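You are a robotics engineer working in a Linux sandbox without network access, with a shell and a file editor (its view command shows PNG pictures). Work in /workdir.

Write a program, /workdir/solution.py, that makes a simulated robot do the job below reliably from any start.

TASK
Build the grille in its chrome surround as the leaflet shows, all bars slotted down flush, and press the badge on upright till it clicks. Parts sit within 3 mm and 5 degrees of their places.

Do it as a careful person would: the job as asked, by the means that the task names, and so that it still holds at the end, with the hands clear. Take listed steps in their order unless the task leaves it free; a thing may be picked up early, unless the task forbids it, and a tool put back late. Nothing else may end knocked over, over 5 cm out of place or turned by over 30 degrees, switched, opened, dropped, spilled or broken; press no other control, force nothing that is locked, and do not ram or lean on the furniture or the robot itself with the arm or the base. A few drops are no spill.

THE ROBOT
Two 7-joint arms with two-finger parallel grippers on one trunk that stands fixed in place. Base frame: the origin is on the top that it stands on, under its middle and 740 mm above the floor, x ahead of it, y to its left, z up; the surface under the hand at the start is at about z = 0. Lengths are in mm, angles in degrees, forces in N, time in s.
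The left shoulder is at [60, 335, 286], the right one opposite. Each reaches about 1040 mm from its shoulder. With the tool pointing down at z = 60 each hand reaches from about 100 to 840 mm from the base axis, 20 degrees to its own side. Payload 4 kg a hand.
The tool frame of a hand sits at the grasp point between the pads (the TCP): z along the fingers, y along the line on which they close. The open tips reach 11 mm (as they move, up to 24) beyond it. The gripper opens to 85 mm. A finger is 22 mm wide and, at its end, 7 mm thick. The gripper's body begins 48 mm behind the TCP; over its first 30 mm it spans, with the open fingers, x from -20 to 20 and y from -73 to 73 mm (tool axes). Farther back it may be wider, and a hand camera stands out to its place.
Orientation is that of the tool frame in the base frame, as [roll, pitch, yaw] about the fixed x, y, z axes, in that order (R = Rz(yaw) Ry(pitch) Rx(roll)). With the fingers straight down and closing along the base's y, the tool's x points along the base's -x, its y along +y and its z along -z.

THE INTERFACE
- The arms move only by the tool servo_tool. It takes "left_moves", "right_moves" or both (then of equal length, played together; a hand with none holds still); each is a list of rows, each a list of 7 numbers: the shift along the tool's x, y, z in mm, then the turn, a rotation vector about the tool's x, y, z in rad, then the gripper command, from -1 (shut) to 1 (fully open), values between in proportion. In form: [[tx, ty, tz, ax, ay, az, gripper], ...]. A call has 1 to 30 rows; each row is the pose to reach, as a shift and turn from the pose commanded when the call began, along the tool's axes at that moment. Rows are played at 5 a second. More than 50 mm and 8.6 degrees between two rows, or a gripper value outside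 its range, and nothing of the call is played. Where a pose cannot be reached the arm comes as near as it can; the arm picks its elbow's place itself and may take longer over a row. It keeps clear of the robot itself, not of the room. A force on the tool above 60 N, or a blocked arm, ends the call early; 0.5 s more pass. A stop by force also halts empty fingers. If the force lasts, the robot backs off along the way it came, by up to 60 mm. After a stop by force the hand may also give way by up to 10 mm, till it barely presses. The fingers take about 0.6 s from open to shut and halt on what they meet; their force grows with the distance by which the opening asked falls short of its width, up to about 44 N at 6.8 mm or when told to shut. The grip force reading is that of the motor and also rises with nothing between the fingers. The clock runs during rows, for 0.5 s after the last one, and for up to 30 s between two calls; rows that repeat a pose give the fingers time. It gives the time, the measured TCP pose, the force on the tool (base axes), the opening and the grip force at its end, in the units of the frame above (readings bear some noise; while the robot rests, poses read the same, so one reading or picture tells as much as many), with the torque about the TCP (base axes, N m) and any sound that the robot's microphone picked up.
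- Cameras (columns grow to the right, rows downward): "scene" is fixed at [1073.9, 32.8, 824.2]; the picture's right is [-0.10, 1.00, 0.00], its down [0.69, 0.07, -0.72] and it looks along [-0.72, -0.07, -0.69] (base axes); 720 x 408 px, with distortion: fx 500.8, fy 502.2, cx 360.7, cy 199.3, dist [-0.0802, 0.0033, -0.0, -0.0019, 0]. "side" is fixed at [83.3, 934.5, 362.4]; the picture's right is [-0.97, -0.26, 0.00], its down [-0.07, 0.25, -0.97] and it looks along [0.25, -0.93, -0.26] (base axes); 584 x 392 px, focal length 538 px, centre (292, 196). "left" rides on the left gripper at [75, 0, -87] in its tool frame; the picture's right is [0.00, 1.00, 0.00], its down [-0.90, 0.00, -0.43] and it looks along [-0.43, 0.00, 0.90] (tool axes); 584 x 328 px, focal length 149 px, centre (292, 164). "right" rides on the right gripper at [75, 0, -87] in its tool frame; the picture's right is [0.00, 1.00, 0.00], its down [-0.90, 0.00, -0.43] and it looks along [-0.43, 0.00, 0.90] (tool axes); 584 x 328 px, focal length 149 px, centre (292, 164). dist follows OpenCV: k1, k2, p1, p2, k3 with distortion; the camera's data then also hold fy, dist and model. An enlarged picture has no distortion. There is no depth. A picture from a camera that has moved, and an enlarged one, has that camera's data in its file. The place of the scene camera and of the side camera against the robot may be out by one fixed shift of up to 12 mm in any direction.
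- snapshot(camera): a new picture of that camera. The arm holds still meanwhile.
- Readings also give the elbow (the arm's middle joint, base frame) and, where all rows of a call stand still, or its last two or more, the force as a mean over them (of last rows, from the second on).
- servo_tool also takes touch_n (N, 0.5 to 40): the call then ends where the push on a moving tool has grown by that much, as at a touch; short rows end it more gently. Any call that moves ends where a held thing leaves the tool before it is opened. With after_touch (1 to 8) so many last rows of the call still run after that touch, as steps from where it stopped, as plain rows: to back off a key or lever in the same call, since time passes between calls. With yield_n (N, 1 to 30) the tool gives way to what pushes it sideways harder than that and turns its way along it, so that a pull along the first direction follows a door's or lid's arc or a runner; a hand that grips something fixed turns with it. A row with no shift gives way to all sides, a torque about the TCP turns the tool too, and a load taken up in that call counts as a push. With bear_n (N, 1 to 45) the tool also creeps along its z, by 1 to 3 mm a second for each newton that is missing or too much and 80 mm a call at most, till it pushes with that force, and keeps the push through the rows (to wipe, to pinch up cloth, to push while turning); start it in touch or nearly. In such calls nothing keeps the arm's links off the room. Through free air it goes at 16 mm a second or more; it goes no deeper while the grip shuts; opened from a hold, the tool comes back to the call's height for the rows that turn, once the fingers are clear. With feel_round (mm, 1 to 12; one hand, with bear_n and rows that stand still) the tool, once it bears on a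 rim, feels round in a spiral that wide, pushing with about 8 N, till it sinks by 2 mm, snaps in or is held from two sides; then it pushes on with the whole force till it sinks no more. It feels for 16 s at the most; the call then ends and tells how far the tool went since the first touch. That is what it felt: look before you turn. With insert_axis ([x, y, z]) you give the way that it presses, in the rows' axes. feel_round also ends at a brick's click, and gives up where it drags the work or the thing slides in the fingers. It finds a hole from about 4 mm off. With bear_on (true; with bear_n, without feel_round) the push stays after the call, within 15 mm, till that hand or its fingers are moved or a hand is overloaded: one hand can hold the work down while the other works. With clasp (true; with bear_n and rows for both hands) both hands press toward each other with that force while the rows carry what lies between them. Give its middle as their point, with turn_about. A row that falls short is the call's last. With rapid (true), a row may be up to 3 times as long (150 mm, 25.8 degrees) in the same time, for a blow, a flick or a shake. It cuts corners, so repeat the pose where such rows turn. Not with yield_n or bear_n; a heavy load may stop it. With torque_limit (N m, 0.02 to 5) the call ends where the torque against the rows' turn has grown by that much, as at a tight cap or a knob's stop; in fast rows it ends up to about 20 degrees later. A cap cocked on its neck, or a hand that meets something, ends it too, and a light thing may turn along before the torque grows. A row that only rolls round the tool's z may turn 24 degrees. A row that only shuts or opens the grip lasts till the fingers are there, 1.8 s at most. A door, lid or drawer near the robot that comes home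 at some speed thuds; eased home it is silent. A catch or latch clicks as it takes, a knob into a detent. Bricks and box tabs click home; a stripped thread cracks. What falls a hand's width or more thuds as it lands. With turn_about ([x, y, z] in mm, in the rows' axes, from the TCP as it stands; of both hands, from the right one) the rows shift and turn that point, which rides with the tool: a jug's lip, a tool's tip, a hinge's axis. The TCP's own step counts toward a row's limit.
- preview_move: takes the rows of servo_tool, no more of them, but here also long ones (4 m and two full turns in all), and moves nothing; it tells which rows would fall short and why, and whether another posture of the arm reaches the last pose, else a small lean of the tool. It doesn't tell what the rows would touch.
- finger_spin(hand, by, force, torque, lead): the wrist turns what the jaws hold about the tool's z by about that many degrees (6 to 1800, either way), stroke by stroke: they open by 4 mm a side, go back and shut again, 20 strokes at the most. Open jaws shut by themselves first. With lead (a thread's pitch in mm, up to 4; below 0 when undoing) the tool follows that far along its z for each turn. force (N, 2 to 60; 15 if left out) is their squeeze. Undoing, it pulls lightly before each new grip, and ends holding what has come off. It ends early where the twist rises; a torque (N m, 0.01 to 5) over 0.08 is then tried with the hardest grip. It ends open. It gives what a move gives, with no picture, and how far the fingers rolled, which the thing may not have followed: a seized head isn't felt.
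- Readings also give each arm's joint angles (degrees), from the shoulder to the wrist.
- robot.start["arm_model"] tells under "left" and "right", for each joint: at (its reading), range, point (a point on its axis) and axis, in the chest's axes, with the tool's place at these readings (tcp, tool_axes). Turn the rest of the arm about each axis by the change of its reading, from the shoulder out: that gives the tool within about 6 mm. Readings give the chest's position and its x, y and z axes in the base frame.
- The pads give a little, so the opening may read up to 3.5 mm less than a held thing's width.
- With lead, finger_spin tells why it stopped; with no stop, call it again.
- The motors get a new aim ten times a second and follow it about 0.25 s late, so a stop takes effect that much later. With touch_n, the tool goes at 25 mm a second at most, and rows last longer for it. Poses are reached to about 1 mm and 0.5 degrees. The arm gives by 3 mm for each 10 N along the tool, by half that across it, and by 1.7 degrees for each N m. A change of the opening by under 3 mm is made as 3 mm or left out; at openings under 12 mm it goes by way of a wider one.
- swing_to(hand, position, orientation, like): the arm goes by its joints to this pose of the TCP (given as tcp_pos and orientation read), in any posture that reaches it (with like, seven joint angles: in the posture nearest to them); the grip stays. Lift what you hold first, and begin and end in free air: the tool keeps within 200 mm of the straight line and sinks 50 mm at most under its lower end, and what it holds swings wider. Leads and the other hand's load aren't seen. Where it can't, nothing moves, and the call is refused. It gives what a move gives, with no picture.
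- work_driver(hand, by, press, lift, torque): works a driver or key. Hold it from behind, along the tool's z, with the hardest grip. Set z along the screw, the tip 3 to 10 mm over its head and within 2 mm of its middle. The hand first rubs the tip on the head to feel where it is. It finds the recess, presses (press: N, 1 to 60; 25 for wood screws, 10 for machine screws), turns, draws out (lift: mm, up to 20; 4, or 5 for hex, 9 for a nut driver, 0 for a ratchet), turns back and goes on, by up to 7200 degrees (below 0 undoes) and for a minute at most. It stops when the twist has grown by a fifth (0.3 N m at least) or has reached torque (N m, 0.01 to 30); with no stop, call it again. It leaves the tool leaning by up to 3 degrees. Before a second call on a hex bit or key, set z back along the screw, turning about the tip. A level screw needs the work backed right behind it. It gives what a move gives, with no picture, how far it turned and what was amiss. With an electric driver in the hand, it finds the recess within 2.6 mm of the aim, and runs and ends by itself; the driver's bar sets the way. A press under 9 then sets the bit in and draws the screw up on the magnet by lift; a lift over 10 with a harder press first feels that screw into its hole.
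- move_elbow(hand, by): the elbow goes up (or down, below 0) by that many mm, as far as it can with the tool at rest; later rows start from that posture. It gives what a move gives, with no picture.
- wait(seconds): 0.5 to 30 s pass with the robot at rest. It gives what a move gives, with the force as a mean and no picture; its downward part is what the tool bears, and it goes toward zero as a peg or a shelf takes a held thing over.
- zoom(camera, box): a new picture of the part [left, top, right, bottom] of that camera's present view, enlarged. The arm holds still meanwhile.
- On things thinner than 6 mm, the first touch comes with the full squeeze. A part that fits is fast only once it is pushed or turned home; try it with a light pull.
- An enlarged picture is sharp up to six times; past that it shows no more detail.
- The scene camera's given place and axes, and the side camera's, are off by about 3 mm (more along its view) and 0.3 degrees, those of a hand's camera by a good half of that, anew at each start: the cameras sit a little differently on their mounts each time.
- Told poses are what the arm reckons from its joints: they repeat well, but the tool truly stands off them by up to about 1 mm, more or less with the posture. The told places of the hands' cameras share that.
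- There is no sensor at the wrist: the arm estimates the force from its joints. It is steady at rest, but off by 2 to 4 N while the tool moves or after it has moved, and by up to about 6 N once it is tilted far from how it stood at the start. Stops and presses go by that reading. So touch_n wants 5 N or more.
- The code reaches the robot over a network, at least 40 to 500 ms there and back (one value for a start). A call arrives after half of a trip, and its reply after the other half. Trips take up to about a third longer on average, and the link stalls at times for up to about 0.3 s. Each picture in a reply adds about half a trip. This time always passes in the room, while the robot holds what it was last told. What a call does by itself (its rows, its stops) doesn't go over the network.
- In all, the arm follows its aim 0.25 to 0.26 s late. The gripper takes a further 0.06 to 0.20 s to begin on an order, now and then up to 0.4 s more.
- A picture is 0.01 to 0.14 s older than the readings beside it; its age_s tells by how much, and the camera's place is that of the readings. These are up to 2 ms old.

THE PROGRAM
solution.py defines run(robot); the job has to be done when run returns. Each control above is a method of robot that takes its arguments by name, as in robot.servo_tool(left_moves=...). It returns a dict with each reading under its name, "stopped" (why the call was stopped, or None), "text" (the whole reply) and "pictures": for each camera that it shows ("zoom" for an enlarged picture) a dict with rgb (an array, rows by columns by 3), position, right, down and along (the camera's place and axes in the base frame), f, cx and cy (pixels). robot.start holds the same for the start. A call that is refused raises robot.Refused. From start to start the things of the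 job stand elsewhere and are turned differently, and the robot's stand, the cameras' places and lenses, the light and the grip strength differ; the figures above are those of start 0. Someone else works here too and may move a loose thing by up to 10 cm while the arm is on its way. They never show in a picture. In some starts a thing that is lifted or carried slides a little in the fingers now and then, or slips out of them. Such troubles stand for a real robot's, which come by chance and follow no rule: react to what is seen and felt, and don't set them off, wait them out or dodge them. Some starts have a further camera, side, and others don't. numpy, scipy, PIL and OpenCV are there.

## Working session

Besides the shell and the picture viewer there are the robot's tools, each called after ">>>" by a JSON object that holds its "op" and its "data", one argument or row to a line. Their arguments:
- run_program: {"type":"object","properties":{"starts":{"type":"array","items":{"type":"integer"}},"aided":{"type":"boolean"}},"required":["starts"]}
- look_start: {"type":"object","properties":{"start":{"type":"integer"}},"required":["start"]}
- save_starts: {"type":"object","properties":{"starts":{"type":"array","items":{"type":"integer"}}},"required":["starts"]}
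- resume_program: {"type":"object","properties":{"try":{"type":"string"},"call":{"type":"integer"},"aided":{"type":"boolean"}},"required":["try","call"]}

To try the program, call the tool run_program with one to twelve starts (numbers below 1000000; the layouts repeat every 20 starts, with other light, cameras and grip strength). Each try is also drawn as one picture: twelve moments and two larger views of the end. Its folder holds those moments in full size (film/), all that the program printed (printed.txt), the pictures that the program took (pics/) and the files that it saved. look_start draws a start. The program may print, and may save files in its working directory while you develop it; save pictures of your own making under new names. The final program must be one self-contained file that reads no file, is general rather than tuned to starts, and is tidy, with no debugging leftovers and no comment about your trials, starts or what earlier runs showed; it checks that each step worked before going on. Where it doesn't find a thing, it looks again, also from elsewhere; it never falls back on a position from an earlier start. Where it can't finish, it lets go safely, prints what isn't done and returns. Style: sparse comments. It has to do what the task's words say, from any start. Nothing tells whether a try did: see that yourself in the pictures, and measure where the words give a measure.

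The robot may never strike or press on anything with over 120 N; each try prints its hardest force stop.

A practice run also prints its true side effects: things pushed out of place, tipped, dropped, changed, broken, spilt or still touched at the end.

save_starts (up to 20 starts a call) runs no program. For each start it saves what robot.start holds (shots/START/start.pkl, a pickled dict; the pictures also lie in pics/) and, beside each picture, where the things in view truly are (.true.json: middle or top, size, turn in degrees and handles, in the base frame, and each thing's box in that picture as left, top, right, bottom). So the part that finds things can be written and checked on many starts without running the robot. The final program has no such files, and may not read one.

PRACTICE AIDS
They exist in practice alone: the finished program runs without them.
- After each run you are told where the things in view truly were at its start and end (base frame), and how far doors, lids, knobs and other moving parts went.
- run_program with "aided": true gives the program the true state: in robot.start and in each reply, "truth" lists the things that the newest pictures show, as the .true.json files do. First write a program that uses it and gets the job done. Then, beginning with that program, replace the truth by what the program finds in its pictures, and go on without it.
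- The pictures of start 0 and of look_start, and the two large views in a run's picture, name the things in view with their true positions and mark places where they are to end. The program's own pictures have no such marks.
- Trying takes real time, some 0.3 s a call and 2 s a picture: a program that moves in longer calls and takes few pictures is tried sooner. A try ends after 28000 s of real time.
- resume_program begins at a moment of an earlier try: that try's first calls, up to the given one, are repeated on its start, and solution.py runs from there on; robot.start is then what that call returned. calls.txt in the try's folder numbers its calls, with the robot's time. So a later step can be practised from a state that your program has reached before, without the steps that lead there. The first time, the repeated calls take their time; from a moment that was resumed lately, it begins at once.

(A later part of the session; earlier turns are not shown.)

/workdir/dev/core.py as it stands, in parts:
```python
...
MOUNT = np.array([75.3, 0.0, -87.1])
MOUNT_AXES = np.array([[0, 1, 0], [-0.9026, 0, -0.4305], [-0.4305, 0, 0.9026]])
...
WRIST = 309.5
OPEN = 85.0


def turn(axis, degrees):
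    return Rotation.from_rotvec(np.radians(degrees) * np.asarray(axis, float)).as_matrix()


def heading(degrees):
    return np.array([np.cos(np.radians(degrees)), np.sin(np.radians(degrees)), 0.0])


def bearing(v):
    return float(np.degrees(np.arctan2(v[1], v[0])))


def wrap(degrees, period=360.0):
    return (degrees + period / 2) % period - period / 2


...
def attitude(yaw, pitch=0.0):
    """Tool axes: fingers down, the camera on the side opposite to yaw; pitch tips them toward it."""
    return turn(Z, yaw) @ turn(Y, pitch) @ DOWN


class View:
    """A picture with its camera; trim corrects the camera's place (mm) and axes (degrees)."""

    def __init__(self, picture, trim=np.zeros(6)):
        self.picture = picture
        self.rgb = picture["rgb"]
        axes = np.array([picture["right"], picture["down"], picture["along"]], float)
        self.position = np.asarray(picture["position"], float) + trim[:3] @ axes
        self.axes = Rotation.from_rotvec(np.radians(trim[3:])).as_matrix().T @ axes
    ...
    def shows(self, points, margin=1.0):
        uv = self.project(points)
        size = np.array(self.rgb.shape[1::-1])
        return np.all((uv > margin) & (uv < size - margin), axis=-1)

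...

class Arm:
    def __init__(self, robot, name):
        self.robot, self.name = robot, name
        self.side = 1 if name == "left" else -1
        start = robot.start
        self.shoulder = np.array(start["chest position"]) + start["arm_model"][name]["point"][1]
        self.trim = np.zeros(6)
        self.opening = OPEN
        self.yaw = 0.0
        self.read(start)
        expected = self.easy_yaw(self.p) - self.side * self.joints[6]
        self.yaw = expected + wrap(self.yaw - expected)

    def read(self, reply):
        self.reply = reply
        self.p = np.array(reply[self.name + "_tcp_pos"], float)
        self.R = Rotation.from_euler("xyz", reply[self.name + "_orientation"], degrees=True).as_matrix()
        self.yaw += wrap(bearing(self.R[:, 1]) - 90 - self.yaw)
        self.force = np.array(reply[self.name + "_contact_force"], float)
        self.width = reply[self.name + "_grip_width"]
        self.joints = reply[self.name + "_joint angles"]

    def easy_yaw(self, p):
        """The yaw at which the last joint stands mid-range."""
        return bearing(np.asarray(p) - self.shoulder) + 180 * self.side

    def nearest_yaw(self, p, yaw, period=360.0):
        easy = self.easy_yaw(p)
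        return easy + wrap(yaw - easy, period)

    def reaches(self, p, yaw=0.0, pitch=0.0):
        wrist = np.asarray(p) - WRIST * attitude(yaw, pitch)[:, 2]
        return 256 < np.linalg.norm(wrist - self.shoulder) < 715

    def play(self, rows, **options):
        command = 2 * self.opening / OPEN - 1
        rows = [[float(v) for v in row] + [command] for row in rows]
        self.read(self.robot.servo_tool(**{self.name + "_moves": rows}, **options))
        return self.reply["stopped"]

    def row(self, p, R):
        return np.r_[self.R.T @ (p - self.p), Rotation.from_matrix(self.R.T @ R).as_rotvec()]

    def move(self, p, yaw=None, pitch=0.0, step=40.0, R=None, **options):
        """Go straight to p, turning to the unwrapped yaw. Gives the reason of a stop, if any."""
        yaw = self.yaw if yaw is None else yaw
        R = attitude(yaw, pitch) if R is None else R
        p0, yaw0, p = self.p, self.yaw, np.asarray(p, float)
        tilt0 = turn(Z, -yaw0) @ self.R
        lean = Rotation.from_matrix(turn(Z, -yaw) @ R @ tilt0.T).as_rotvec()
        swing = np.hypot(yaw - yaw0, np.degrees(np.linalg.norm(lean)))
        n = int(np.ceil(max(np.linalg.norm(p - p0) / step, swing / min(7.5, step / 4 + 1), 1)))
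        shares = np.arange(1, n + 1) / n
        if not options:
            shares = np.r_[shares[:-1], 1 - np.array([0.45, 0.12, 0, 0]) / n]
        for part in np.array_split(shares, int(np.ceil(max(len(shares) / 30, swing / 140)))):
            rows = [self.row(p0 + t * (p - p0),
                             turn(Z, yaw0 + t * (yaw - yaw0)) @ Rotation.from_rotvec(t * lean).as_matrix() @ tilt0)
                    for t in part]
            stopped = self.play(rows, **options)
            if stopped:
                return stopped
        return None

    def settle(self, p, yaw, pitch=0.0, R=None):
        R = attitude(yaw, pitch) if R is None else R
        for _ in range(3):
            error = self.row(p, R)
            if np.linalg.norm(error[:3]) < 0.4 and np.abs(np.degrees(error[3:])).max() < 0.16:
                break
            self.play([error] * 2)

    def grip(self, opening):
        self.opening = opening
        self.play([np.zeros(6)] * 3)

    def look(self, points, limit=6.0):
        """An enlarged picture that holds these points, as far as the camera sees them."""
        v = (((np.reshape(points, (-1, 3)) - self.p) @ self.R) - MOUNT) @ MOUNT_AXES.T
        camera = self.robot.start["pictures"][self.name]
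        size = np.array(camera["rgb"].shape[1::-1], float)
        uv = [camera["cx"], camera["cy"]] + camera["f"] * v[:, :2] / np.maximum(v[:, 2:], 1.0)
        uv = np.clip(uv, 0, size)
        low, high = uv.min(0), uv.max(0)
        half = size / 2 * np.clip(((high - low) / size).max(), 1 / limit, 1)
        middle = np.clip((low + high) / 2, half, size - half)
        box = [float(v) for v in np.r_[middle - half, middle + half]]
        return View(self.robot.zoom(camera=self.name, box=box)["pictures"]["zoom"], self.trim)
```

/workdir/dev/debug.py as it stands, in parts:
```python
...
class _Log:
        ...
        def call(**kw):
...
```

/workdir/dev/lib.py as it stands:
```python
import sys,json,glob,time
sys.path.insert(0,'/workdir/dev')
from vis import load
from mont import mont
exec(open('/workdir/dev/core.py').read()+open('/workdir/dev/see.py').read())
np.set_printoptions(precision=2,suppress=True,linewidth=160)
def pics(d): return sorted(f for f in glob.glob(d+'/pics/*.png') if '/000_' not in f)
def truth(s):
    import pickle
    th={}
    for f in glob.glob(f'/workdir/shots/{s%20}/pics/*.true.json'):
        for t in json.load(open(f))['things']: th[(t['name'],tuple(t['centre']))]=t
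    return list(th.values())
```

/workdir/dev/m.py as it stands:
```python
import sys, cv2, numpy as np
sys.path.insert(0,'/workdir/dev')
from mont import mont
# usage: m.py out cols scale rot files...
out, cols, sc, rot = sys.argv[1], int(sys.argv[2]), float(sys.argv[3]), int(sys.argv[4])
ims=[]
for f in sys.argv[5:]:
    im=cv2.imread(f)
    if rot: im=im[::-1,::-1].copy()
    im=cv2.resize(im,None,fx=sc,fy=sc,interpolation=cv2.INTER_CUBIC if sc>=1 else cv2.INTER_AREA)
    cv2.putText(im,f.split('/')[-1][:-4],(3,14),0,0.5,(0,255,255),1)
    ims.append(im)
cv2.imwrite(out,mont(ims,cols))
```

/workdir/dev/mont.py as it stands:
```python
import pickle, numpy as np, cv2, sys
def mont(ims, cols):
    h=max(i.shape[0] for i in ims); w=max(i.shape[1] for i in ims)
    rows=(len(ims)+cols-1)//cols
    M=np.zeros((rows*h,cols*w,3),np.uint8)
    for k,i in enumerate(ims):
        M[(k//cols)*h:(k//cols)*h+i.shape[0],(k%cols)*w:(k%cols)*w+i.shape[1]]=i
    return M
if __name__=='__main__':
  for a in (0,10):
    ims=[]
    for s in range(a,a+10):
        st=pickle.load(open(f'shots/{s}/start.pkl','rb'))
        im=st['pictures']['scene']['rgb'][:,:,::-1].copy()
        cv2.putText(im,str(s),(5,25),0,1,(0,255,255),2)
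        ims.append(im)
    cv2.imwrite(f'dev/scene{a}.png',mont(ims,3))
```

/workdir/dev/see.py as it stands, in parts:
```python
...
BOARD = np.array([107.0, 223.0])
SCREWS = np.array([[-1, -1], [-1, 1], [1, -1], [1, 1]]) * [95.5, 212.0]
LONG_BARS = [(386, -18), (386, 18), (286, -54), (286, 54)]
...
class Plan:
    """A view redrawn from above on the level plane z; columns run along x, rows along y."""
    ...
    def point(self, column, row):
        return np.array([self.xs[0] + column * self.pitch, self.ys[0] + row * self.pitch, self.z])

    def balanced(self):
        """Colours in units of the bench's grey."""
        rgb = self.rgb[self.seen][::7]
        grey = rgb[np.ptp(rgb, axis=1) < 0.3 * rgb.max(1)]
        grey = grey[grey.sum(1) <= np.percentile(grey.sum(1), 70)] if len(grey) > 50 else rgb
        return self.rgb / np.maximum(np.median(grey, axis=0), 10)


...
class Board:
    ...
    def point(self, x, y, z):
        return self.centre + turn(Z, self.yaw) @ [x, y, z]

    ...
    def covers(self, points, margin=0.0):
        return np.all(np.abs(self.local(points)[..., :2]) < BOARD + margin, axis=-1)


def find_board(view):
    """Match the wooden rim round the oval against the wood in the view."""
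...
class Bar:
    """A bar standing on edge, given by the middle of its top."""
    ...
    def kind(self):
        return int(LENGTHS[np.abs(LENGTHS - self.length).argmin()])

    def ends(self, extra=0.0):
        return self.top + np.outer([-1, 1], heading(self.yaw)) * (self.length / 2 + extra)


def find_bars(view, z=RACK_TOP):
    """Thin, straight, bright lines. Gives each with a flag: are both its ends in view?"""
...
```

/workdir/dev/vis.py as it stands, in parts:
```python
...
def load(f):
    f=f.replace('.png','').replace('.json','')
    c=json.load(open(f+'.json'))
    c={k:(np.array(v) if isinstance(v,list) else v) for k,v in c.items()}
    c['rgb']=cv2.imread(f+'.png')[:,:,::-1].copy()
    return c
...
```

View /workdir/start0/pics/000_scene.png

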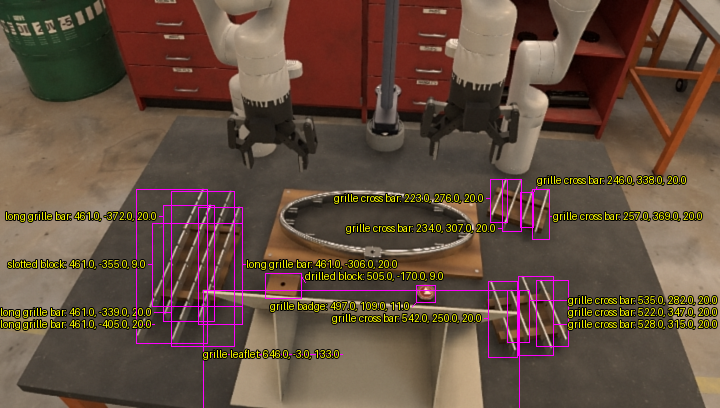

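```bash
cd /workdir; ls runs/007_start0 runs/007_start0/pics | head -120; head -c 5000 runs/007_start0/log.txt; cat dev/e1.py; cat shots/0/pics/000_scene.true.json | head -c 3000
```

```text
runs/007_start0:
calls.txt
film
film.png
left_sight.pkl
log.txt
pics
printed.txt
right_sight.pkl
solution.py

runs/007_start0/pics:
000_left.json
000_left.png
000_right.json
000_right.png
000_scene.json
000_scene.png
000_side.json
000_side.png
014_zoom.json
014_zoom.png
016_zoom.json
016_zoom.png
017_zoom.json
017_zoom.png
018_zoom.json
018_zoom.png
019_zoom.json
019_zoom.png
022_zoom.json
022_zoom.png
023_zoom.json
023_zoom.png
026_zoom.json
026_zoom.png
027_zoom.json
027_zoom.png
029_zoom.json
029_zoom.png
030_zoom.json
030_zoom.png
036_zoom.json
036_zoom.png
037_zoom.json
037_zoom.png
038_zoom.json
038_zoom.png
040_zoom.json
040_zoom.png
042_zoom.json
042_zoom.png
043_zoom.json
043_zoom.png
046_zoom.json
046_zoom.png
047_zoom.json
047_zoom.png
050_zoom.json
050_zoom.png
051_zoom.json
051_zoom.png
057_zoom.json
057_zoom.png
058_zoom.json
058_zoom.png
069_zoom.json
069_zoom.png
080_zoom.json
080_zoom.png
090_zoom.json
090_zoom.png
092_zoom.json
092_zoom.png
100_zoom.json
100_zoom.png
111_zoom.json
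111_zoom.png
121_zoom.json
121_zoom.png
122_zoom.json
122_zoom.png
131_zoom.json
131_zoom.png
139_zoom.json
139_zoom.png
151_zoom.json
151_zoom.png
152_zoom.json
152_zoom.png
161_zoom.json
161_zoom.png
171_zoom.json
171_zoom.png
180_zoom.json
180_zoom.png
189_zoom.json
189_zoom.png
1 servo 1.5 l p[437.6, 141.8, 329.7] o[-179.9, 0.1, 180.0] F[-1.1, -0.8, -0.3] w85.2 g0.1 j[-4, 20, -43, 83, 14, 82, 140]   
2 servo 3.1 l p[437.6, 141.8, 329.5] o[-179.9, 0.1, 180.0] F[-1.1, -0.8, -0.3] w85.2 g0.2 j[-4, 20, -43, 83, 14, 82, 140]   
3 servo 6.8 l p[416.3, 342.3, 314.0] o[179.9, 0.4, -79.2] F[-1.1, 1.0, -1.2] w85.2 g0.1 j[-19, 8, -20, 97, 3, 76, 78]   
4 servo 10.4 l p[399.8, 499.6, 299.7] o[180.0, 0.1, 0.1] F[-1.3, -0.2, -0.8] w85.2 g0.1 j[-28, 11, -1, 96, 0, 74, 26]   
5 servo 12.3 r p[425.5, -173.9, 330.2] o[-180.0, 0.0, -180.0] F[3.0, -0.8, -2.6] w85.2 g0.1 j[-12, 18, -48, 87, 13, 81, 144]   
6 servo 13.9 r p[425.4, -174.0, 330.0] o[-180.0, 0.0, -180.0] F[3.1, -0.8, -2.5] w85.2 g0.0 j[-12, 18, -48, 87, 13, 81, 144]   
7 servo 17.5 r p[410.8, -364.0, 312.1] o[-180.0, -0.1, 74.9] F[2.0, -0.3, -0.2] w85.2 g0.0 j[-26, 8, -23, 98, 3, 75, 77]   
8 servo 20.9 r p[400.4, -500.0, 300.7] o[-180.0, 0.0, 0.2] F[2.0, -1.4, 0.3] w85.2 g0.1 j[-32, 11, -6, 95, 1, 74, 26]   
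9 servo 24.7 r p[330.4, -49.6, 319.5] o[179.8, 0.0, -0.3] F[-0.1, -0.3, -2.5] w85.2 g0.1 j[16, 15, -38, 90, 10, 78, -56]   
10 zoom right
    T 
11 servo 28.4 r p[305.6, 4.7, 169.8] o[-179.8, -0.2, 0.2] F[1.8, -0.9, 1.3] w85.2 g0.0 j[30, 28, -34, 104, 19, 54, -71]   
12 zoom right
    T leafl [646.0, -3.0, 133.0] L420 y-89 t0
13 zoom right
    T leafl [646.0, -3.0, 133.0] L420 y-89 t0
14 zoom right
    T leafl [646.0, -3.0, 133.0] L420 y-89 t0
15 zoom right
    T leafl [646.0, -3.0, 133.0] L420 y-89 t0
16 servo 34.1 r p[336.1, 100.3, 169.7] o[-179.7, 0.0, 89.9] F[2.1, 0.6, 1.1] w85.2 g0.0 j[28, 46, -55, 84, 38, 70, 3]   
17 zoom right
    T leafl [646.0, -3.0, 133.0] L420 y-89 t0
18 zoom right
    T leafl [646.0, -3.0, 133.0] L420 y-89 t0
19 servo 38.3 r p[336.6, -240.5, 170.8] o[180.0, 0.1, 90.1] F[2.0, -1.4, -0.9] w85.2 g0.0 j[-39, 26, -75, 124, 32, 53, 35]   
20 zoom right
    T 
21 zoom right
    T 
22 servo 42.6 r p[335.8, 120.2, 69.6] o[180.0, 0.1, 90.1] F[1.9, -1.5, -0.5] w85.2 g0.1 j[33, 54, -48, 86, 45, 60, -2]   
23 zoom right
    T leafl [646.0, -3.0, 133.0] L420 y-89 t0
24 zoom right
    T leafl [646.0, -3.0, 133.0] L420 y-89 t0
25 servo 46.1 r p[335.7, 120.1, 250.9] o[179.9, -0.1, 90.1] F[1.5, -1.6, -1.9] w85.2 g0.1 j[31, 43, -55, 72, 34, 82, 7]   
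26 servo 50.7 r p[399.2, -500.7, 299.2] o[-179.9, -0.1, -0.1] F[0.5, -0.9, -0.2] w85.2 g0.0 j[-56, 14, -37, 95, 9, 74, 18]   
27 servo 54.7 l p[306.0, 4.8, 170.8] o[180.0, 0.2, 0.0] F[-0.9, 0.0, -1.3] w85.2 g0.0 j[33, 25, -27, 105, 14, 53, -66]   
28 zoom left
    T leafl [646.0, -3.0, 133.0] L420 y-89 t0
29 zoom left
    T leafl [646.0, -3.0, 133.0] L420 y-89 t0
30 zoom left
    T leafl [646.0, -3.0, 133.0] L420 y-89 t0
31 zoom left
    T leafl [646.0, -3.0, 133.0] L420 y-89 t0
32 servo 60.6 l p[335.3, -89.9, 170.2] o[-179.9, 0.0, -89.9] F[-1.6, 0.4, -1.4] w85.2 g0.0 j[30, 42, -47, 86, 32, 66, 7]   
33 zoom left
    T leafl [646.0, -3.0, 133.0] L420 y-89 t0
34 zoom left
    T leafl [646.0, -3.0, 133.0] L420 y-89 t0
35 servo 64.8 l p[337.6, 249.7, 169.9] o[-179.8, 0.1, -89.9] F[-1.6, 0.5, -0.8] w85.2 g0.1 j[-35, 19, -63, 125, 23, 49, 48]   
36 zoom left
    T 
37 zoom left
    T 
38 servo 69.2 l p[333.8, -109.8, 70.6] o[179.9, -0.2, -90.3] F[-0.9, -0.7, -1.6] w85.2 g0.0 j[35, 50, -41, 89, 38, 55, 3]   
39 zoom left
    T leafl [646.0, -3.0, 133.0] L420 y-89 t0
40 zoom left
    T leafl [646.0, -3.0, 133.0] L420 y-89 t0
41 servo 72.6 l p[334.1, -109.8, 250.3] o[180.0, 0.0, -90.3] F[-2.1, 0.2, -1.3] w85.2 g0.0 j[33, 39, -48, 74, 28, 79, 11]   
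42 servo 77.2 l p[399.5, 500.0, 300.2] o[179.9, 0.0, -0.1] F[-1.2, -0.3, -0.7] w85.2 g0.0 j[-43, 12, -20, 95, 4, 74, 23]   
43 servo 79.1 r p[399.2, -499.9, 249.7] o[-179.9, 0.0, -0.1] F[1.5, 0.6, 0.3] w85.2 g0.0 j[-55, 17, -36, 102, 11, 65, 16]   
44 servo 81.5 r p[476.0, -338.9, 249.4] o[179.9, 0.1, -0.1] F[2.2, 0.0, -0.1] w85.2 g0.1 j[-29, 22, -39, 95, 15, 68, -13]   
45 zoom right
    T 
46 zoom right
    T 
47 servo 84.5 r p[476.0, -339.1, 249.5] o[179.9, 0.1, -0.1] F[2.2, -0.1, -0.1] w22.0 g0.0 j[-29, 22, -39, 95, 15, 68, -13]   
48 servo 86.9 r p[460.4, -339.2, 77.9] o[180.0, 0.1, 0.4] F[1.0, -1.3, -3.0] w22.0 g0.1 j[-22, 36, -30, 112, 28, 39, -24]   
49 servo 89.3 r p[461.2, -339.0, 37.9] o[180.0, 0.1, 0.3] F[0.8, 0.3, -0.6] w22.0 g0.0 j[-19, 40, -26, 114, 31, 33, -27] {'touch_n': 10}  
50 servo 90.5 r p[461.4, -338.9, 38.1] o[180.0, 0.0, 0.3] F[0.9, 0.3, -0.4] w22.0 g0.1 j[-19, 40, -26, 114, 31, 33, -27]   
51 servo 91.7 r p[460.1, -338.9, 38.0] o[-180.0, 0.0, 0.9] F[1.6, -0.1, -0.3] w22.0 g0.1 j[-19, 40, -26, 114, 31, 33, -27]   
52 servo 92.9 r p[461.1, -337.9, 37.8] o[180.0, 0.0, 0.3] F[0.9, -0.9, -0.6] w22.0 g0.0 j[-19, 40, -26, 114, 31, 33, -28]   
53 servo 94.8 r p[461.1, -337.8, 37.8] o[180.0, 0.0, 0.3] F[0.7, -1.2, -0.6] w2.8 g38.7 j[-19, 40, -26, 114, 31, 33, -28]   
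54 zoom right
    T 
55 servo 97.0 r p[461.5, -338.6, 58.7] o[180.0, 0.0, 0.3] F[2.0, -0.5, -0.2] w2.8 g39.4 j[-21, 38, -28, 113, 29, 36, -26]   
56 servo 98.

def run(robot):
    L, R = Arm(robot, 'left'), Arm(robot, 'right')
    print(L.yaw, R.yaw, L.joints, R.joints)
    for A in (L, R):
        A.move(at_height(A.p, 330), A.yaw)
        p = [420, 450*A.side, 330]
        A.move(p, A.nearest_yaw(p, 180))
    for A in (L, R):
        for x, y in ((510, 330), (300, 330), (330, 50)):
            p = np.array([x, y*A.side-50, 320.])
            A.move(p, A.nearest_yaw(p, 180))
            v = A.look([p+[190, 0, -290], p+[-190, 0, -290]])
            c = v.picture; print(A.R.T@(c['position']-A.p), A.R.T@c['along']*100, v.f)
        p = [420, 450*A.side, 330]
        A.move(p, A.nearest_yaw(p, 180))
{"time_s": 0.0, "things": [{"name": "long grille bar", "centre": [461.0, -306.0, 20.0], "size": [286.0, 3.0, 24.0], "yaw": 0.0, "tilt": 0, "foot_top_z": [8.0, 32.0], "box": [198, 207, 242, 324]}, {"name": "long grille bar", "centre": [461.0, -339.0, 20.0], "size": [386.0, 3.0, 24.0], "yaw": 0.0, "tilt": 0, "foot_top_z": [8.0, 32.0], "box": [171, 191, 234, 346]}, {"name": "long grille bar", "centre": [461.0, -372.0, 20.0], "size": [286.0, 3.0, 24.0], "yaw": 0.0, "tilt": 0, "foot_top_z": [8.0, 32.0], "box": [163, 205, 214, 321]}, {"name": "long grille bar", "centre": [461.0, -405.0, 20.0], "size": [386.0, 3.0, 24.0], "yaw": 0.0, "tilt": 0, "foot_top_z": [8.0, 32.0], "box": [136, 189, 207, 343]}, {"name": "grille cross bar", "centre": [257.0, 369.0, 20.0], "size": [149.0, 3.0, 24.0], "yaw": -20.0, "tilt": 0, "foot_top_z": [8.0, 32.0], "box": [532, 189, 549, 239]}, {"name": "grille cross bar", "centre": [246.0, 338.0, 20.0], "size": [99.0, 3.0, 24.0], "yaw": -20.0, "tilt": 0, "foot_top_z":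 [8.0, 32.0], "box": [520, 192, 533, 227]}, {"name": "grille cross bar", "centre": [234.0, 307.0, 20.0], "size": [157.0, 3.0, 24.0], "yaw": -20.0, "tilt": 0, "foot_top_z": [8.0, 32.0], "box": [502, 179, 521, 231]}, {"name": "grille cross bar", "centre": [223.0, 276.0, 20.0], "size": [131.0, 3.0, 24.0], "yaw": -20.0, "tilt": 0, "foot_top_z": [8.0, 32.0], "box": [490, 179, 507, 222]}, {"name": "grille cross bar", "centre": [522.0, 347.0, 20.0], "size": [131.0, 3.0, 24.0], "yaw": 12.0, "tilt": 0, "foot_top_z": [8.0, 32.0], "box": [536, 280, 568, 346]}, {"name": "grille cross bar", "centre": [528.0, 315.0, 20.0], "size": [157.0, 3.0, 24.0], "yaw": 12.0, "tilt": 0, "foot_top_z": [8.0, 32.0], "box": [518, 276, 553, 355]}, {"name": "grille cross bar", "centre": [535.0, 282.0, 20.0], "size": [99.0, 3.0, 24.0], "yaw": 12.0, "tilt": 0, "foot_top_z": [8.0, 32.0], "box": [507, 290, 529, 342]}, {"name": "grille cross bar", "centre": [542.0, 250.0, 20.0], "size": [149.0, 3.0, 24.0], "yaw": 12.0, "tilt": 0, "foot_top_z": [8.0, 32.0], "box": [488, 281, 517, 357]}, {"name": "grille badge", "centre": [497.0, 109.0, 11.0], "size": [35.0, 35.0, 21.0], "yaw": -145.0, "tilt": 0, "foot_top_z": [0.0, 21.0], "box": [416, 285, 435, 302]}, {"name": "drilled block", "centre": [505.0, -170.0, 9.0], "size": [60.0, 50.0, 18.0], "yaw": -90.0, "tilt": 0, "foot_top_z": [0.0, 18.0], "box": [265, 273, 301, 298]}, {"name": "slotted block", "centre": [461.0, -355.0, 9.0], "size": [192.0, 126.0, 18.0], "yaw": 0.0, "tilt": 0, "foot_top_z": [0.0, 18.0], "box": [152, 223, 242, 306]}, {"name": "grille leaflet", "centre": [646.0, -3.0, 133.0], "size": [420.0, 193.0, 265.0], "yaw": -89.0, "tilt": 0, "foot_top_z": [0.0, 265.0], "box": [203, 290, 519, 418]}]}
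```

```bash
cd /workdir; cat > dev/t7.py <<'E'
from lib import *
for s in range(20):
    T=truth(s)
    g=lambda n:[t for t in T if n in t['name']]
    def f(t): return '(%d,%d,%d y%d t%d)'%(*t['centre'],t['yaw'],t['tilt'])
    lb=g('long'); cb=sorted(g('cross'),key=lambda t:t['centre'][0])
    m=lambda L:'(%d,%d y%d n%d)'%(*np.mean([t['centre'][:2] for t in L],0),L[0]['yaw'],len(L)) if L else '-'
    print(s,'leaf',*map(f,g('leaf')),'blk',*map(f,g('drill')),'badge',*map(f,g('badge')),'long',m(lb),'near',m([t for t in cb if t['centre'][0]<355]),'far',m([t for t in cb if t['centre'][0]>=355]))
E
cd dev; python3 t7.py
```

```text
0 leaf (646,-3,133 y-89 t0) blk (505,-170,9 y-90 t0) badge (497,109,11 y-145 t0) long (461,-355 y0 n4) near (240,322 y-20 n4) far (531,298 y12 n4)
1 leaf (598,-28,133 y-90 t0) blk (455,-220,9 y-90 t0) badge (409,-3,10 y-107 t39) long (320,-436 y16 n4) near (243,299 y7 n4) far (467,285 y-27 n4)
2 leaf (646,-156,133 y-90 t0) blk (505,-270,9 y-90 t0) badge (469,-55,11 y180 t0) long (405,-478 y-5 n4) near (209,229 y30 n4) far (416,260 y-34 n4)
3 leaf (647,-136,133 y-91 t0) blk (505,-320,9 y-90 t0) badge (464,-279,10 y114 t39) long (541,-482 y10 n4) near (218,172 y-6 n4) far (369,239 y0 n4)
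4 leaf (655,-19,133 y-88 t0) blk (506,-134,9 y-96 t0) badge (474,-114,10 y48 t39) long (386,-375 y22 n4) near (249,348 y27 n4) far (480,363 y-29 n4)
5 leaf blk (505,-120,9 y-90 t0) badge (492,-35,11 y22 t0) long (532,-270 y1 n4) near (303,423 y24 n4) far (499,413 y-8 n4)
6 leaf (653,-110,133 y-89 t0) blk (505,-220,9 y-90 t0) badge (459,-109,10 y40 t39) long (307,-437 y12 n4) near (253,304 y24 n4) far (446,306 y-15 n4)
7 leaf (657,-112,133 y-89 t0) blk (505,-270,9 y-90 t0) badge (510,42,11 y77 t0) long (425,-407 y6 n4) near (288,227 y16 n4) far (530,256 y24 n4)
8 leaf (655,-90,133 y-90 t0) blk (505,-270,9 y-90 t0) badge (509,-176,11 y82 t0) long (485,-430 y20 n4) near (300,219 y-10 n4) far (503,211 y-8 n4)
9 leaf (599,-37,133 y-91 t0) blk (455,-220,9 y-90 t0) badge (318,-291,10 y27 t39) long (393,-416 y15 n4) near (269,273 y-6 n4) far (466,305 y31 n4)
10 leaf (661,-102,133 y-91 t0) blk (505,-220,9 y-90 t0) badge (525,-293,11 y96 t0) long (336,-388 y12 n4) near (241,309 y25 n4) far (496,290 y11 n4)
11 leaf (659,-2,133 y-89 t0) blk (505,-170,9 y-90 t0) badge (458,-64,10 y-44 t39) long (512,-322 y13 n4) near (243,322 y8 n4) far (492,349 y-17 n4)
12 leaf (654,-100,133 y-90 t0) blk (505,-270,9 y-90 t0) badge (517,-512,11 y-167 t0) long (359,-405 y0 n4) near (305,262 y-5 n4) far (491,278 y-29 n4)
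13 leaf (652,12,133 y-92 t0) blk (505,-170,9 y-90 t0) badge (486,-12,11 y-113 t0) long (420,-324 y21 n4) near (297,334 y-31 n4) far (501,334 y-18 n4)
14 leaf (654,0,133 y-90 t0) blk (505,-170,9 y-90 t0) badge (510,143,11 y-153 t0) long (330,-391 y8 n4) near (232,311 y1 n4) far (470,363 y29 n4)
15 leaf (657,-103,133 y-91 t0) blk (505,-270,9 y-90 t0) badge (516,-526,11 y-79 t0) long (408,-413 y6 n4) near (272,274 y23 n4) far (524,216 y36 n4)
16 leaf (654,-100,133 y-90 t0) blk (505,-270,9 y-90 t0) badge (496,-88,11 y-125 t0) long (289,-432 y10 n4) near (202,242 y-27 n4) far (456,256 y-27 n4)
17 leaf (650,-143,133 y-92 t0) blk (505,-270,9 y-90 t0) badge (457,-286,10 y-133 t38) long (302,-479 y-10 n4) near (283,246 y31 n4) far (468,287 y-15 n4)
18 leaf (663,-95,133 y-89 t0) blk (505,-270,9 y-90 t0) badge (462,-209,10 y88 t39) long (299,-441 y17 n4) near (339,224 y5 n4) far (513,273 y25 n4)
19 leaf (658,-5,133 y-90 t0) blk (505,-170,9 y-90 t0) badge (510,65,11 y116 t0) long (488,-326 y7 n4) near (285,352 y-24 n4) far (572,323 y-14 n4)
```

```bash
cd /workdir; python3 dev/m.py dev/a.png 3 0.9 1 $(ls runs/006_start1/pics/*zoom.png) $(ls runs/006_start3/pics/*zoom.png); ls runs/006_start1/pics
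```

```text
000_left.json
000_left.png
000_right.json
000_right.png
000_scene.json
000_scene.png
000_side.json
000_side.png
010_zoom.json
010_zoom.png
013_zoom.json
013_zoom.png
015_zoom.json
015_zoom.png
019_zoom.json
019_zoom.png
022_zoom.json
022_zoom.png
024_zoom.json
024_zoom.png
```

View /workdir/dev/a.png

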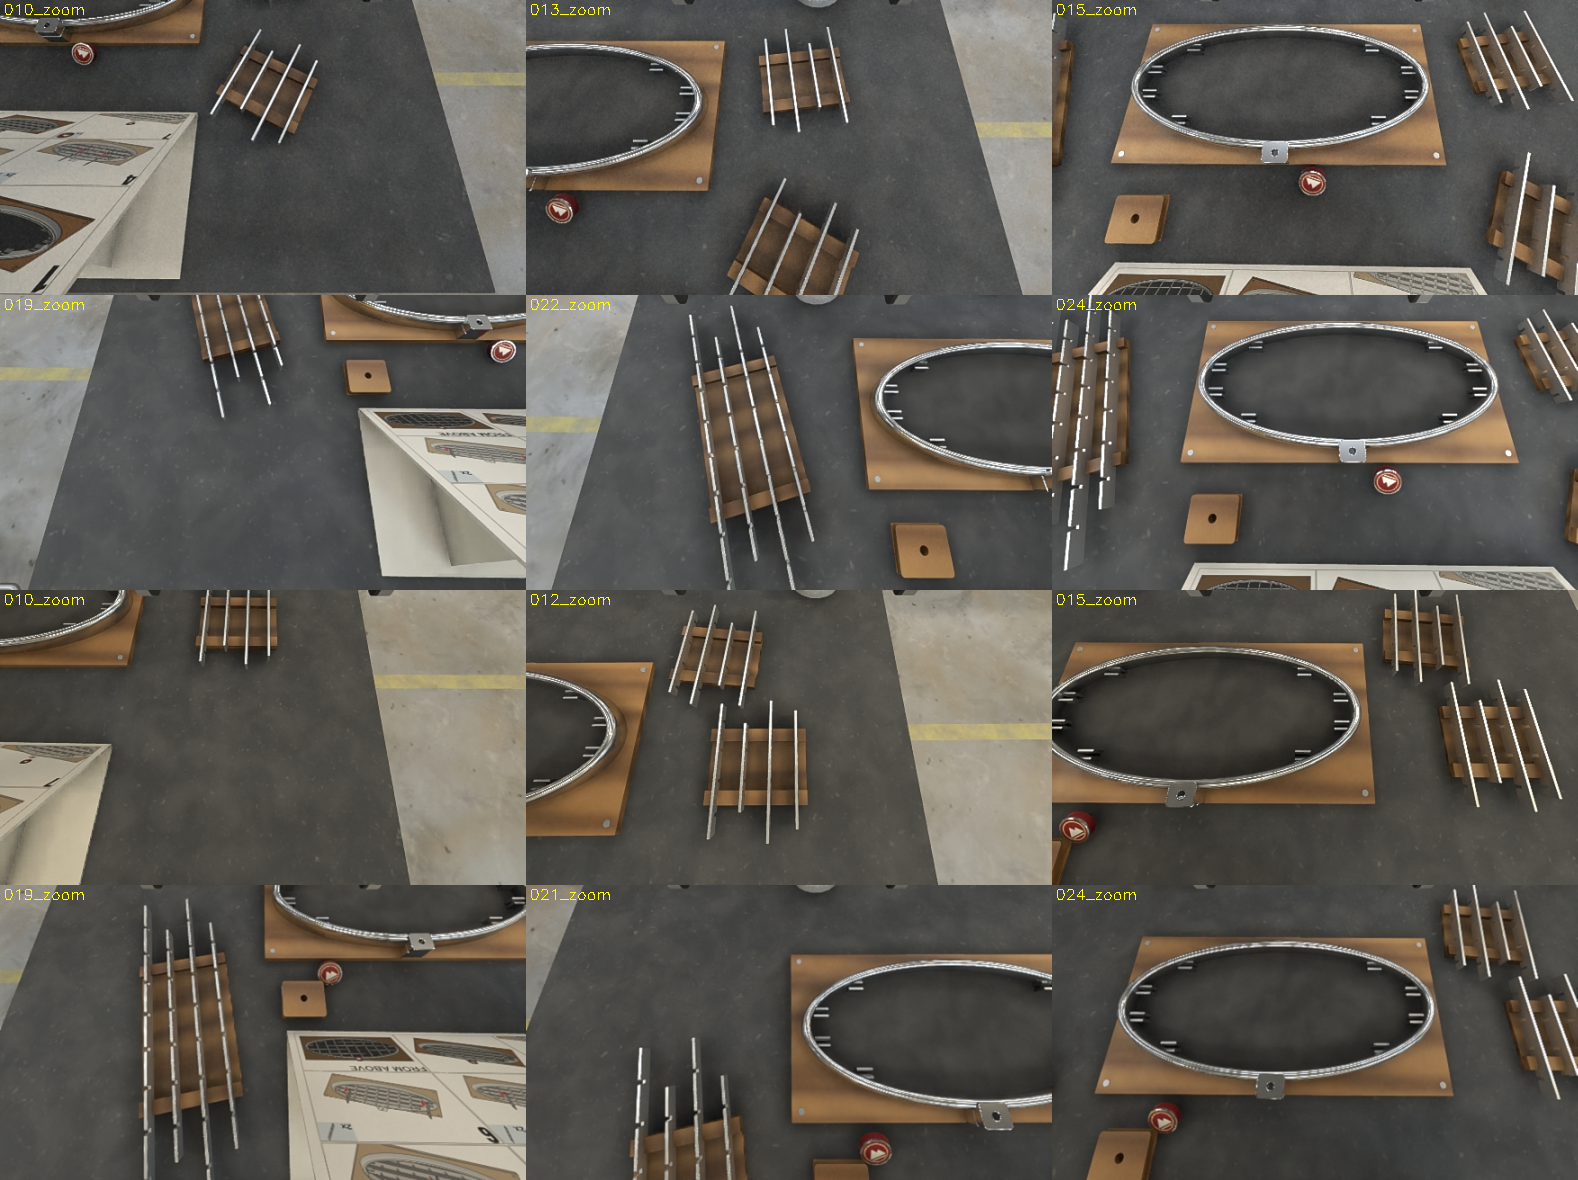

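```bash
cd /workdir/dev; python3 - <<'E'
s=open('core.py').read()
a=s.index('class Arm:')
s=s[:a]+'''class Arm:
    """One arm. Rows count from the commanded pose, so that pose is tracked beside the measured one."""

    def __init__(self, robot, name):
        self.robot, self.name = robot, name
        self.side = 1 if name == "left" else -1
        start = robot.start
        self.shoulder = np.array(start["chest position"]) + start["arm_model"][name]["point"][1]
        self.camera = start["pictures"][name]
        self.trim = np.zeros(6)
        self.opening = OPEN
        self.yaw = 0.0
        self.read(start)
        expected = self.easy_yaw(self.p) - self.side * self.joints[6]
        self.yaw = expected + wrap(self.yaw - expected)
        self.aim, self.aim_axes, self.doubt = self.p, self.R, 1.0

    def read(self, reply):
        self.reply = reply
        self.p = np.array(reply[self.name + "_tcp_pos"], float)
        self.R = Rotation.from_euler("xyz", reply[self.name + "_orientation"], degrees=True).as_matrix()
        self.yaw += wrap(yaw_of(self.R) - self.yaw)
        self.force = np.array(reply[self.name + "_contact_force"], float)
        self.width = reply[self.name + "_grip_width"]
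        self.joints = reply[self.name + "_joint angles"]

    def easy_yaw(self, p):
        """The yaw at which the last joint stands mid-range."""
        return bearing(np.asarray(p) - self.shoulder) + 180 * self.side

    def nearest_yaw(self, p, yaw, period=360.0):
        easy = self.easy_yaw(p)
        return easy + wrap(yaw - easy, period)

    def reaches(self, p, yaw=0.0, pitch=0.0):
        wrist = np.asarray(p) - WRIST * attitude(yaw, pitch)[:, 2]
        return REACH[0] < np.linalg.norm(wrist - self.shoulder) < REACH[1]

    def play(self, poses, free=True, **options):
        """Play (place, axes) poses in one call. free: nothing loads the tool at their end."""
        axes = self.aim_axes
        rows = [[*axes.T @ (p - self.aim), *Rotation.from_matrix(axes.T @ R).as_rotvec(), 2 * self.opening / OPEN - 1]
                for p, R in poses]
        self.read(self.robot.servo_tool(**{self.name + "_moves": np.array(rows).tolist()}, **options))
        stopped = self.reply["stopped"]
        p, R = poses[-1]
        if stopped and "touch_n" in options and self.reply_is_touch():
            way = (p - self.aim) / max(np.linalg.norm(p - self.aim), 1e-6)
            self.aim, self.doubt = self.aim + way * ((self.p - self.aim) @ way), 9.0
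        elif stopped or np.linalg.norm(self.p - p) > 12:
            self.aim, self.aim_axes, self.doubt = self.p, self.R, 9.0
        else:
            self.doubt += 0.05 + (0.003 * np.linalg.norm(p - self.aim)) ** 2
            gain = self.doubt / (self.doubt + 0.25) if free else 0.0
            slip = Rotation.from_matrix(self.R @ R.T).as_rotvec()
            self.aim = p + gain * (self.p - p)
            self.aim_axes = Rotation.from_rotvec(0.7 * gain * slip).as_matrix() @ R
            self.doubt *= 1 - gain
        return stopped

    def reply_is_touch(self):
        return "touch" in self.reply["stopped"]

    def move(self, p, yaw=None, pitch=0.0, step=40.0, **options):
        """Go straight to p, turning to the unwrapped yaw. Gives the reason of a stop, if any."""
        yaw = self.yaw if yaw is None else yaw
        p0, p = self.aim, np.asarray(p, float)
        yaw0 = self.yaw + wrap(yaw_of(self.aim_axes) - self.yaw)
        tilt0 = turn(Z, -yaw0) @ self.aim_axes
        lean = Rotation.from_matrix(attitude(0, pitch) @ tilt0.T).as_rotvec()
        swing = np.hypot(yaw - yaw0, np.degrees(np.linalg.norm(lean)))
        n = int(np.ceil(max(np.linalg.norm(p - p0) / step, swing / min(7.5, step / 4 + 1), 1)))
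        speeds = np.ones(n) if step < 8 else np.r_[0.3, 0.7, np.ones(max(n - 1, 0)), 0.5, 0.15, 0]
        shares = np.cumsum(speeds) / speeds.sum()
        for part in np.array_split(shares, int(np.ceil(max(len(shares) / 30, swing / 120)))):
            stopped = self.play([(p0 + t * (p - p0),
                                  turn(Z, yaw0 + t * (yaw - yaw0)) @ Rotation.from_rotvec(t * lean).as_matrix() @ tilt0)
                                 for t in part], **options)
            if stopped:
                return stopped
        return None

    def grip(self, opening):
        self.opening = opening
        self.play([(self.aim, self.aim_axes)] * 2, free=False)

    def look(self, points, limit=6.0):
        """An enlarged picture that holds these points, as far as the camera sees them."""
        v = (((np.reshape(points, (-1, 3)) - self.p) @ self.R) - MOUNT) @ MOUNT_AXES.T
        size = np.array(self.camera["rgb"].shape[1::-1], float)
        uv = [self.camera["cx"], self.camera["cy"]] + self.camera["f"] * v[:, :2] / np.maximum(v[:, 2:], 1.0)
        uv = np.clip(uv, 0, size)
        low, high = uv.min(0), uv.max(0)
        half = size / 2 * np.clip(((high - low) / size).max(), 1 / limit, 1)
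        middle = np.clip((low + high) / 2, half, size - half)
        box = [float(v) for v in np.r_[middle - half, middle + half]]
        return View(self.robot.zoom(camera=self.name, box=box)["pictures"]["zoom"], self.trim)
'''
s=s.replace('OPEN = 85.0\n','OPEN = 85.0\nREACH = (256.0, 715.0)\n')
s=s.replace('''class View:''','''def yaw_of(axes):
    return bearing(axes[:, 1]) - 90


class View:''')
open('core.py','w').write(s)
s=open('see.py').read()
s=s.replace('[95.5, 212.0]','[96.0, 213.0]')
s+='''

class Leaflet:
    """The leaflet on its easel as a wedge; foot is the middle of its lower edge, yaw points behind it."""
    WIDTH, HEIGHT, DEPTH, LEAN = 420.0, 265.0, 195.0, np.radians(30)

    def __init__(self, foot, yaw):
        self.foot, self.yaw = foot, yaw

    def distance(self, points):
        u, v, z = np.moveaxis((points - self.foot) @ turn(Z, self.yaw), -1, 0)
        front = z * np.sin(self.LEAN) - u * np.cos(self.LEAN)
        return np.maximum.reduce([front, np.abs(v) - self.WIDTH / 2, z - self.HEIGHT, u - self.DEPTH])

    def hides(self, view, point):
        sight = point + np.linspace(0, 1, 60)[:, None] * (view.position - point)
        return self.distance(sight).min() < 3


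def find_leaflet(view):
    """The lower edge of a large white sheet."""
    plan = Plan(view, 0.0, view.position, [220, 480], 2.0)
    white = (plan.seen & (plan.balanced().min(-1) > 1.6)).astype(np.uint8)
    white = cv2.morphologyEx(cv2.morphologyEx(white, cv2.MORPH_CLOSE, np.ones((3, 3))), cv2.MORPH_OPEN, np.ones((5, 5)))
    for outline in cv2.findContours(white, cv2.RETR_EXTERNAL, cv2.CHAIN_APPROX_SIMPLE)[0]:
        corners = np.array([plan.point(*c) for c in cv2.approxPolyDP(cv2.convexHull(outline), 3, True)[:, 0]])
        if len(corners) < 3 or cv2.contourArea(outline) * plan.pitch ** 2 < 8000:
            continue
        for a, b in zip(corners, np.roll(corners, 1, axis=0)):
            behind = np.cross(Z, b - a)
            behind *= np.sign(behind @ (corners.mean(0) - a))
            if abs(np.linalg.norm(b - a) - Leaflet.WIDTH) < 30 and behind @ (a + b) > 0 and view.shows([a, b], 5).all():
                return Leaflet((a + b) / 2, bearing(behind))
    return None


def merge_bars(sightings):
    """Join sightings of the same bar; one that was seen whole counts as it is."""
    bars = []
    for bar, whole in sorted(sightings, key=lambda s: (not s[1], -s[0].length)):
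        for i, (known, complete) in enumerate(bars):
            s, t = ((bar.ends() - known.top) @ turn(Z, known.yaw))[:, :2].T
            if np.abs(t).max() < 9 and s.min() < known.length / 2 - 10 and s.max() > 10 - known.length / 2:
                if not complete:
                    low, high = min(s.min(), -known.length / 2), max(s.max(), known.length / 2)
                    bars[i] = (Bar(known.top + heading(known.yaw) * (low + high) / 2, known.yaw, high - low), False)
                break
        else:
            bars.append((bar, whole))
    return [bar for bar, _ in bars if abs(bar.length - bar.kind()) < 16]
'''
open('see.py','w').write(s)
E
grep -o "} [^\[]*" ../runs/007_start0/log.txt | sort | uniq -c | sort -rn | head; grep -o "\['.*" ../runs/007_start0/log.txt | cut -c1-400 | sort | uniq -c | sort -rn | head -20
cat > t8.py <<'E'
from lib import *
for s in (1,2,3,4,5,9,12,17):
    T=truth(s); V=[View(load(f)) for f in pics(f'/workdir/runs/006_start{s}')]
    board=find_board(V[5]); leaf=None
    for v in V:
        l=find_leaflet(v)
        if l: leaf=l; print('  leaf',l.foot,round(l.yaw,1),[t['centre'] for t in T if 'leaf' in t['name']])
    S=[(b,w) for v in V for b,w in find_bars(v) if not board.covers(b.top,5) and not(leaf and leaf.hides(v,b.top))]
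    B=merge_bars(S)
    out=[]
    for t in T:
        if 'bar' in t['name']:
            b=min(B,key=lambda b:np.linalg.norm(b.top[:2]-t['centre'][:2]))
            out.append('%d:%.0f/%+.0f'%(t['size'][0],np.linalg.norm(b.top[:2]-t['centre'][:2]),b.length-t['size'][0]))
    print(s,len(B),*out)
E
python3 t8.py
```

```text
     11 }  
      3 } stopped in row 6 (right hand): the force on the tool changed by as much as was asked; the commanded pose now lies on the row's line, as far along as the tool got 
      1 } stopped in row 4 (right hand): the force on the tool changed by as much as was asked; the commanded pose now lies on the row's line, as far along as the tool got 
      1 ['stops so far: 1, the hardest at 64 N', 'stopped in row 6 (right hand): the force on the tool passed its limit at 64 N (the readings are from after the stop); the commanded pose is now the measured one']
1 19 286:1/-0 386:2/-0 286:3/+0 386:3/+0 149:2/-1 99:2/+3 157:3/+1 131:3/+1 131:2/+0 157:3/-0 99:2/+0 149:2/-1
2 15 286:0/-1 386:0/-2 286:1/-1 386:2/-1 149:3/+1 99:1/+5 157:2/+2 131:1/+6 131:3/+0 157:2/+1 99:3/+1 149:3/+0
3 13 286:1/+1 386:31/-99 286:1/+1 386:31/-99 149:2/+2 99:3/+3 157:2/+3 131:3/+3 131:3/+2 157:5/+3 99:4/+2 149:4/+3
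4 14 286:4/-2 386:3/-3 286:2/-0 386:3/-2 149:3/+1 99:3/+0 157:2/-0 131:2/+0 131:2/+0 157:2/+0 99:4/+4 149:3/+0
5 12 286:2/+3 386:32/-97 286:0/+3 386:33/-97 149:2/-1 99:2/-1 157:3/-1 131:3/+0 131:2/-1 157:2/-0 99:3/-0 149:2/-0
  leaf [502.7 -32.8   0. ] -1.1 [[599.0, -37.0, 133.0]]
9 14 286:2/+1 386:3/+0 286:3/+1 386:2/-0 149:2/+1 99:2/+3 157:1/+2 131:1/+1 131:1/+1 157:0/-0 99:0/+1 149:0/+0
12 14 286:4/+5 386:3/+4 286:2/+4 386:2/+4 149:2/-0 99:2/+1 157:2/+1 131:2/+4 131:2/+1 157:2/+0 99:1/+0 149:2/+0
17 15 286:3/+1 386:3/-0 286:3/+1 386:10/-12 149:2/+2 99:3/+3 157:3/+3 131:2/+2 131:2/+3 157:2/+3 99:3/+4 149:2/+2
```

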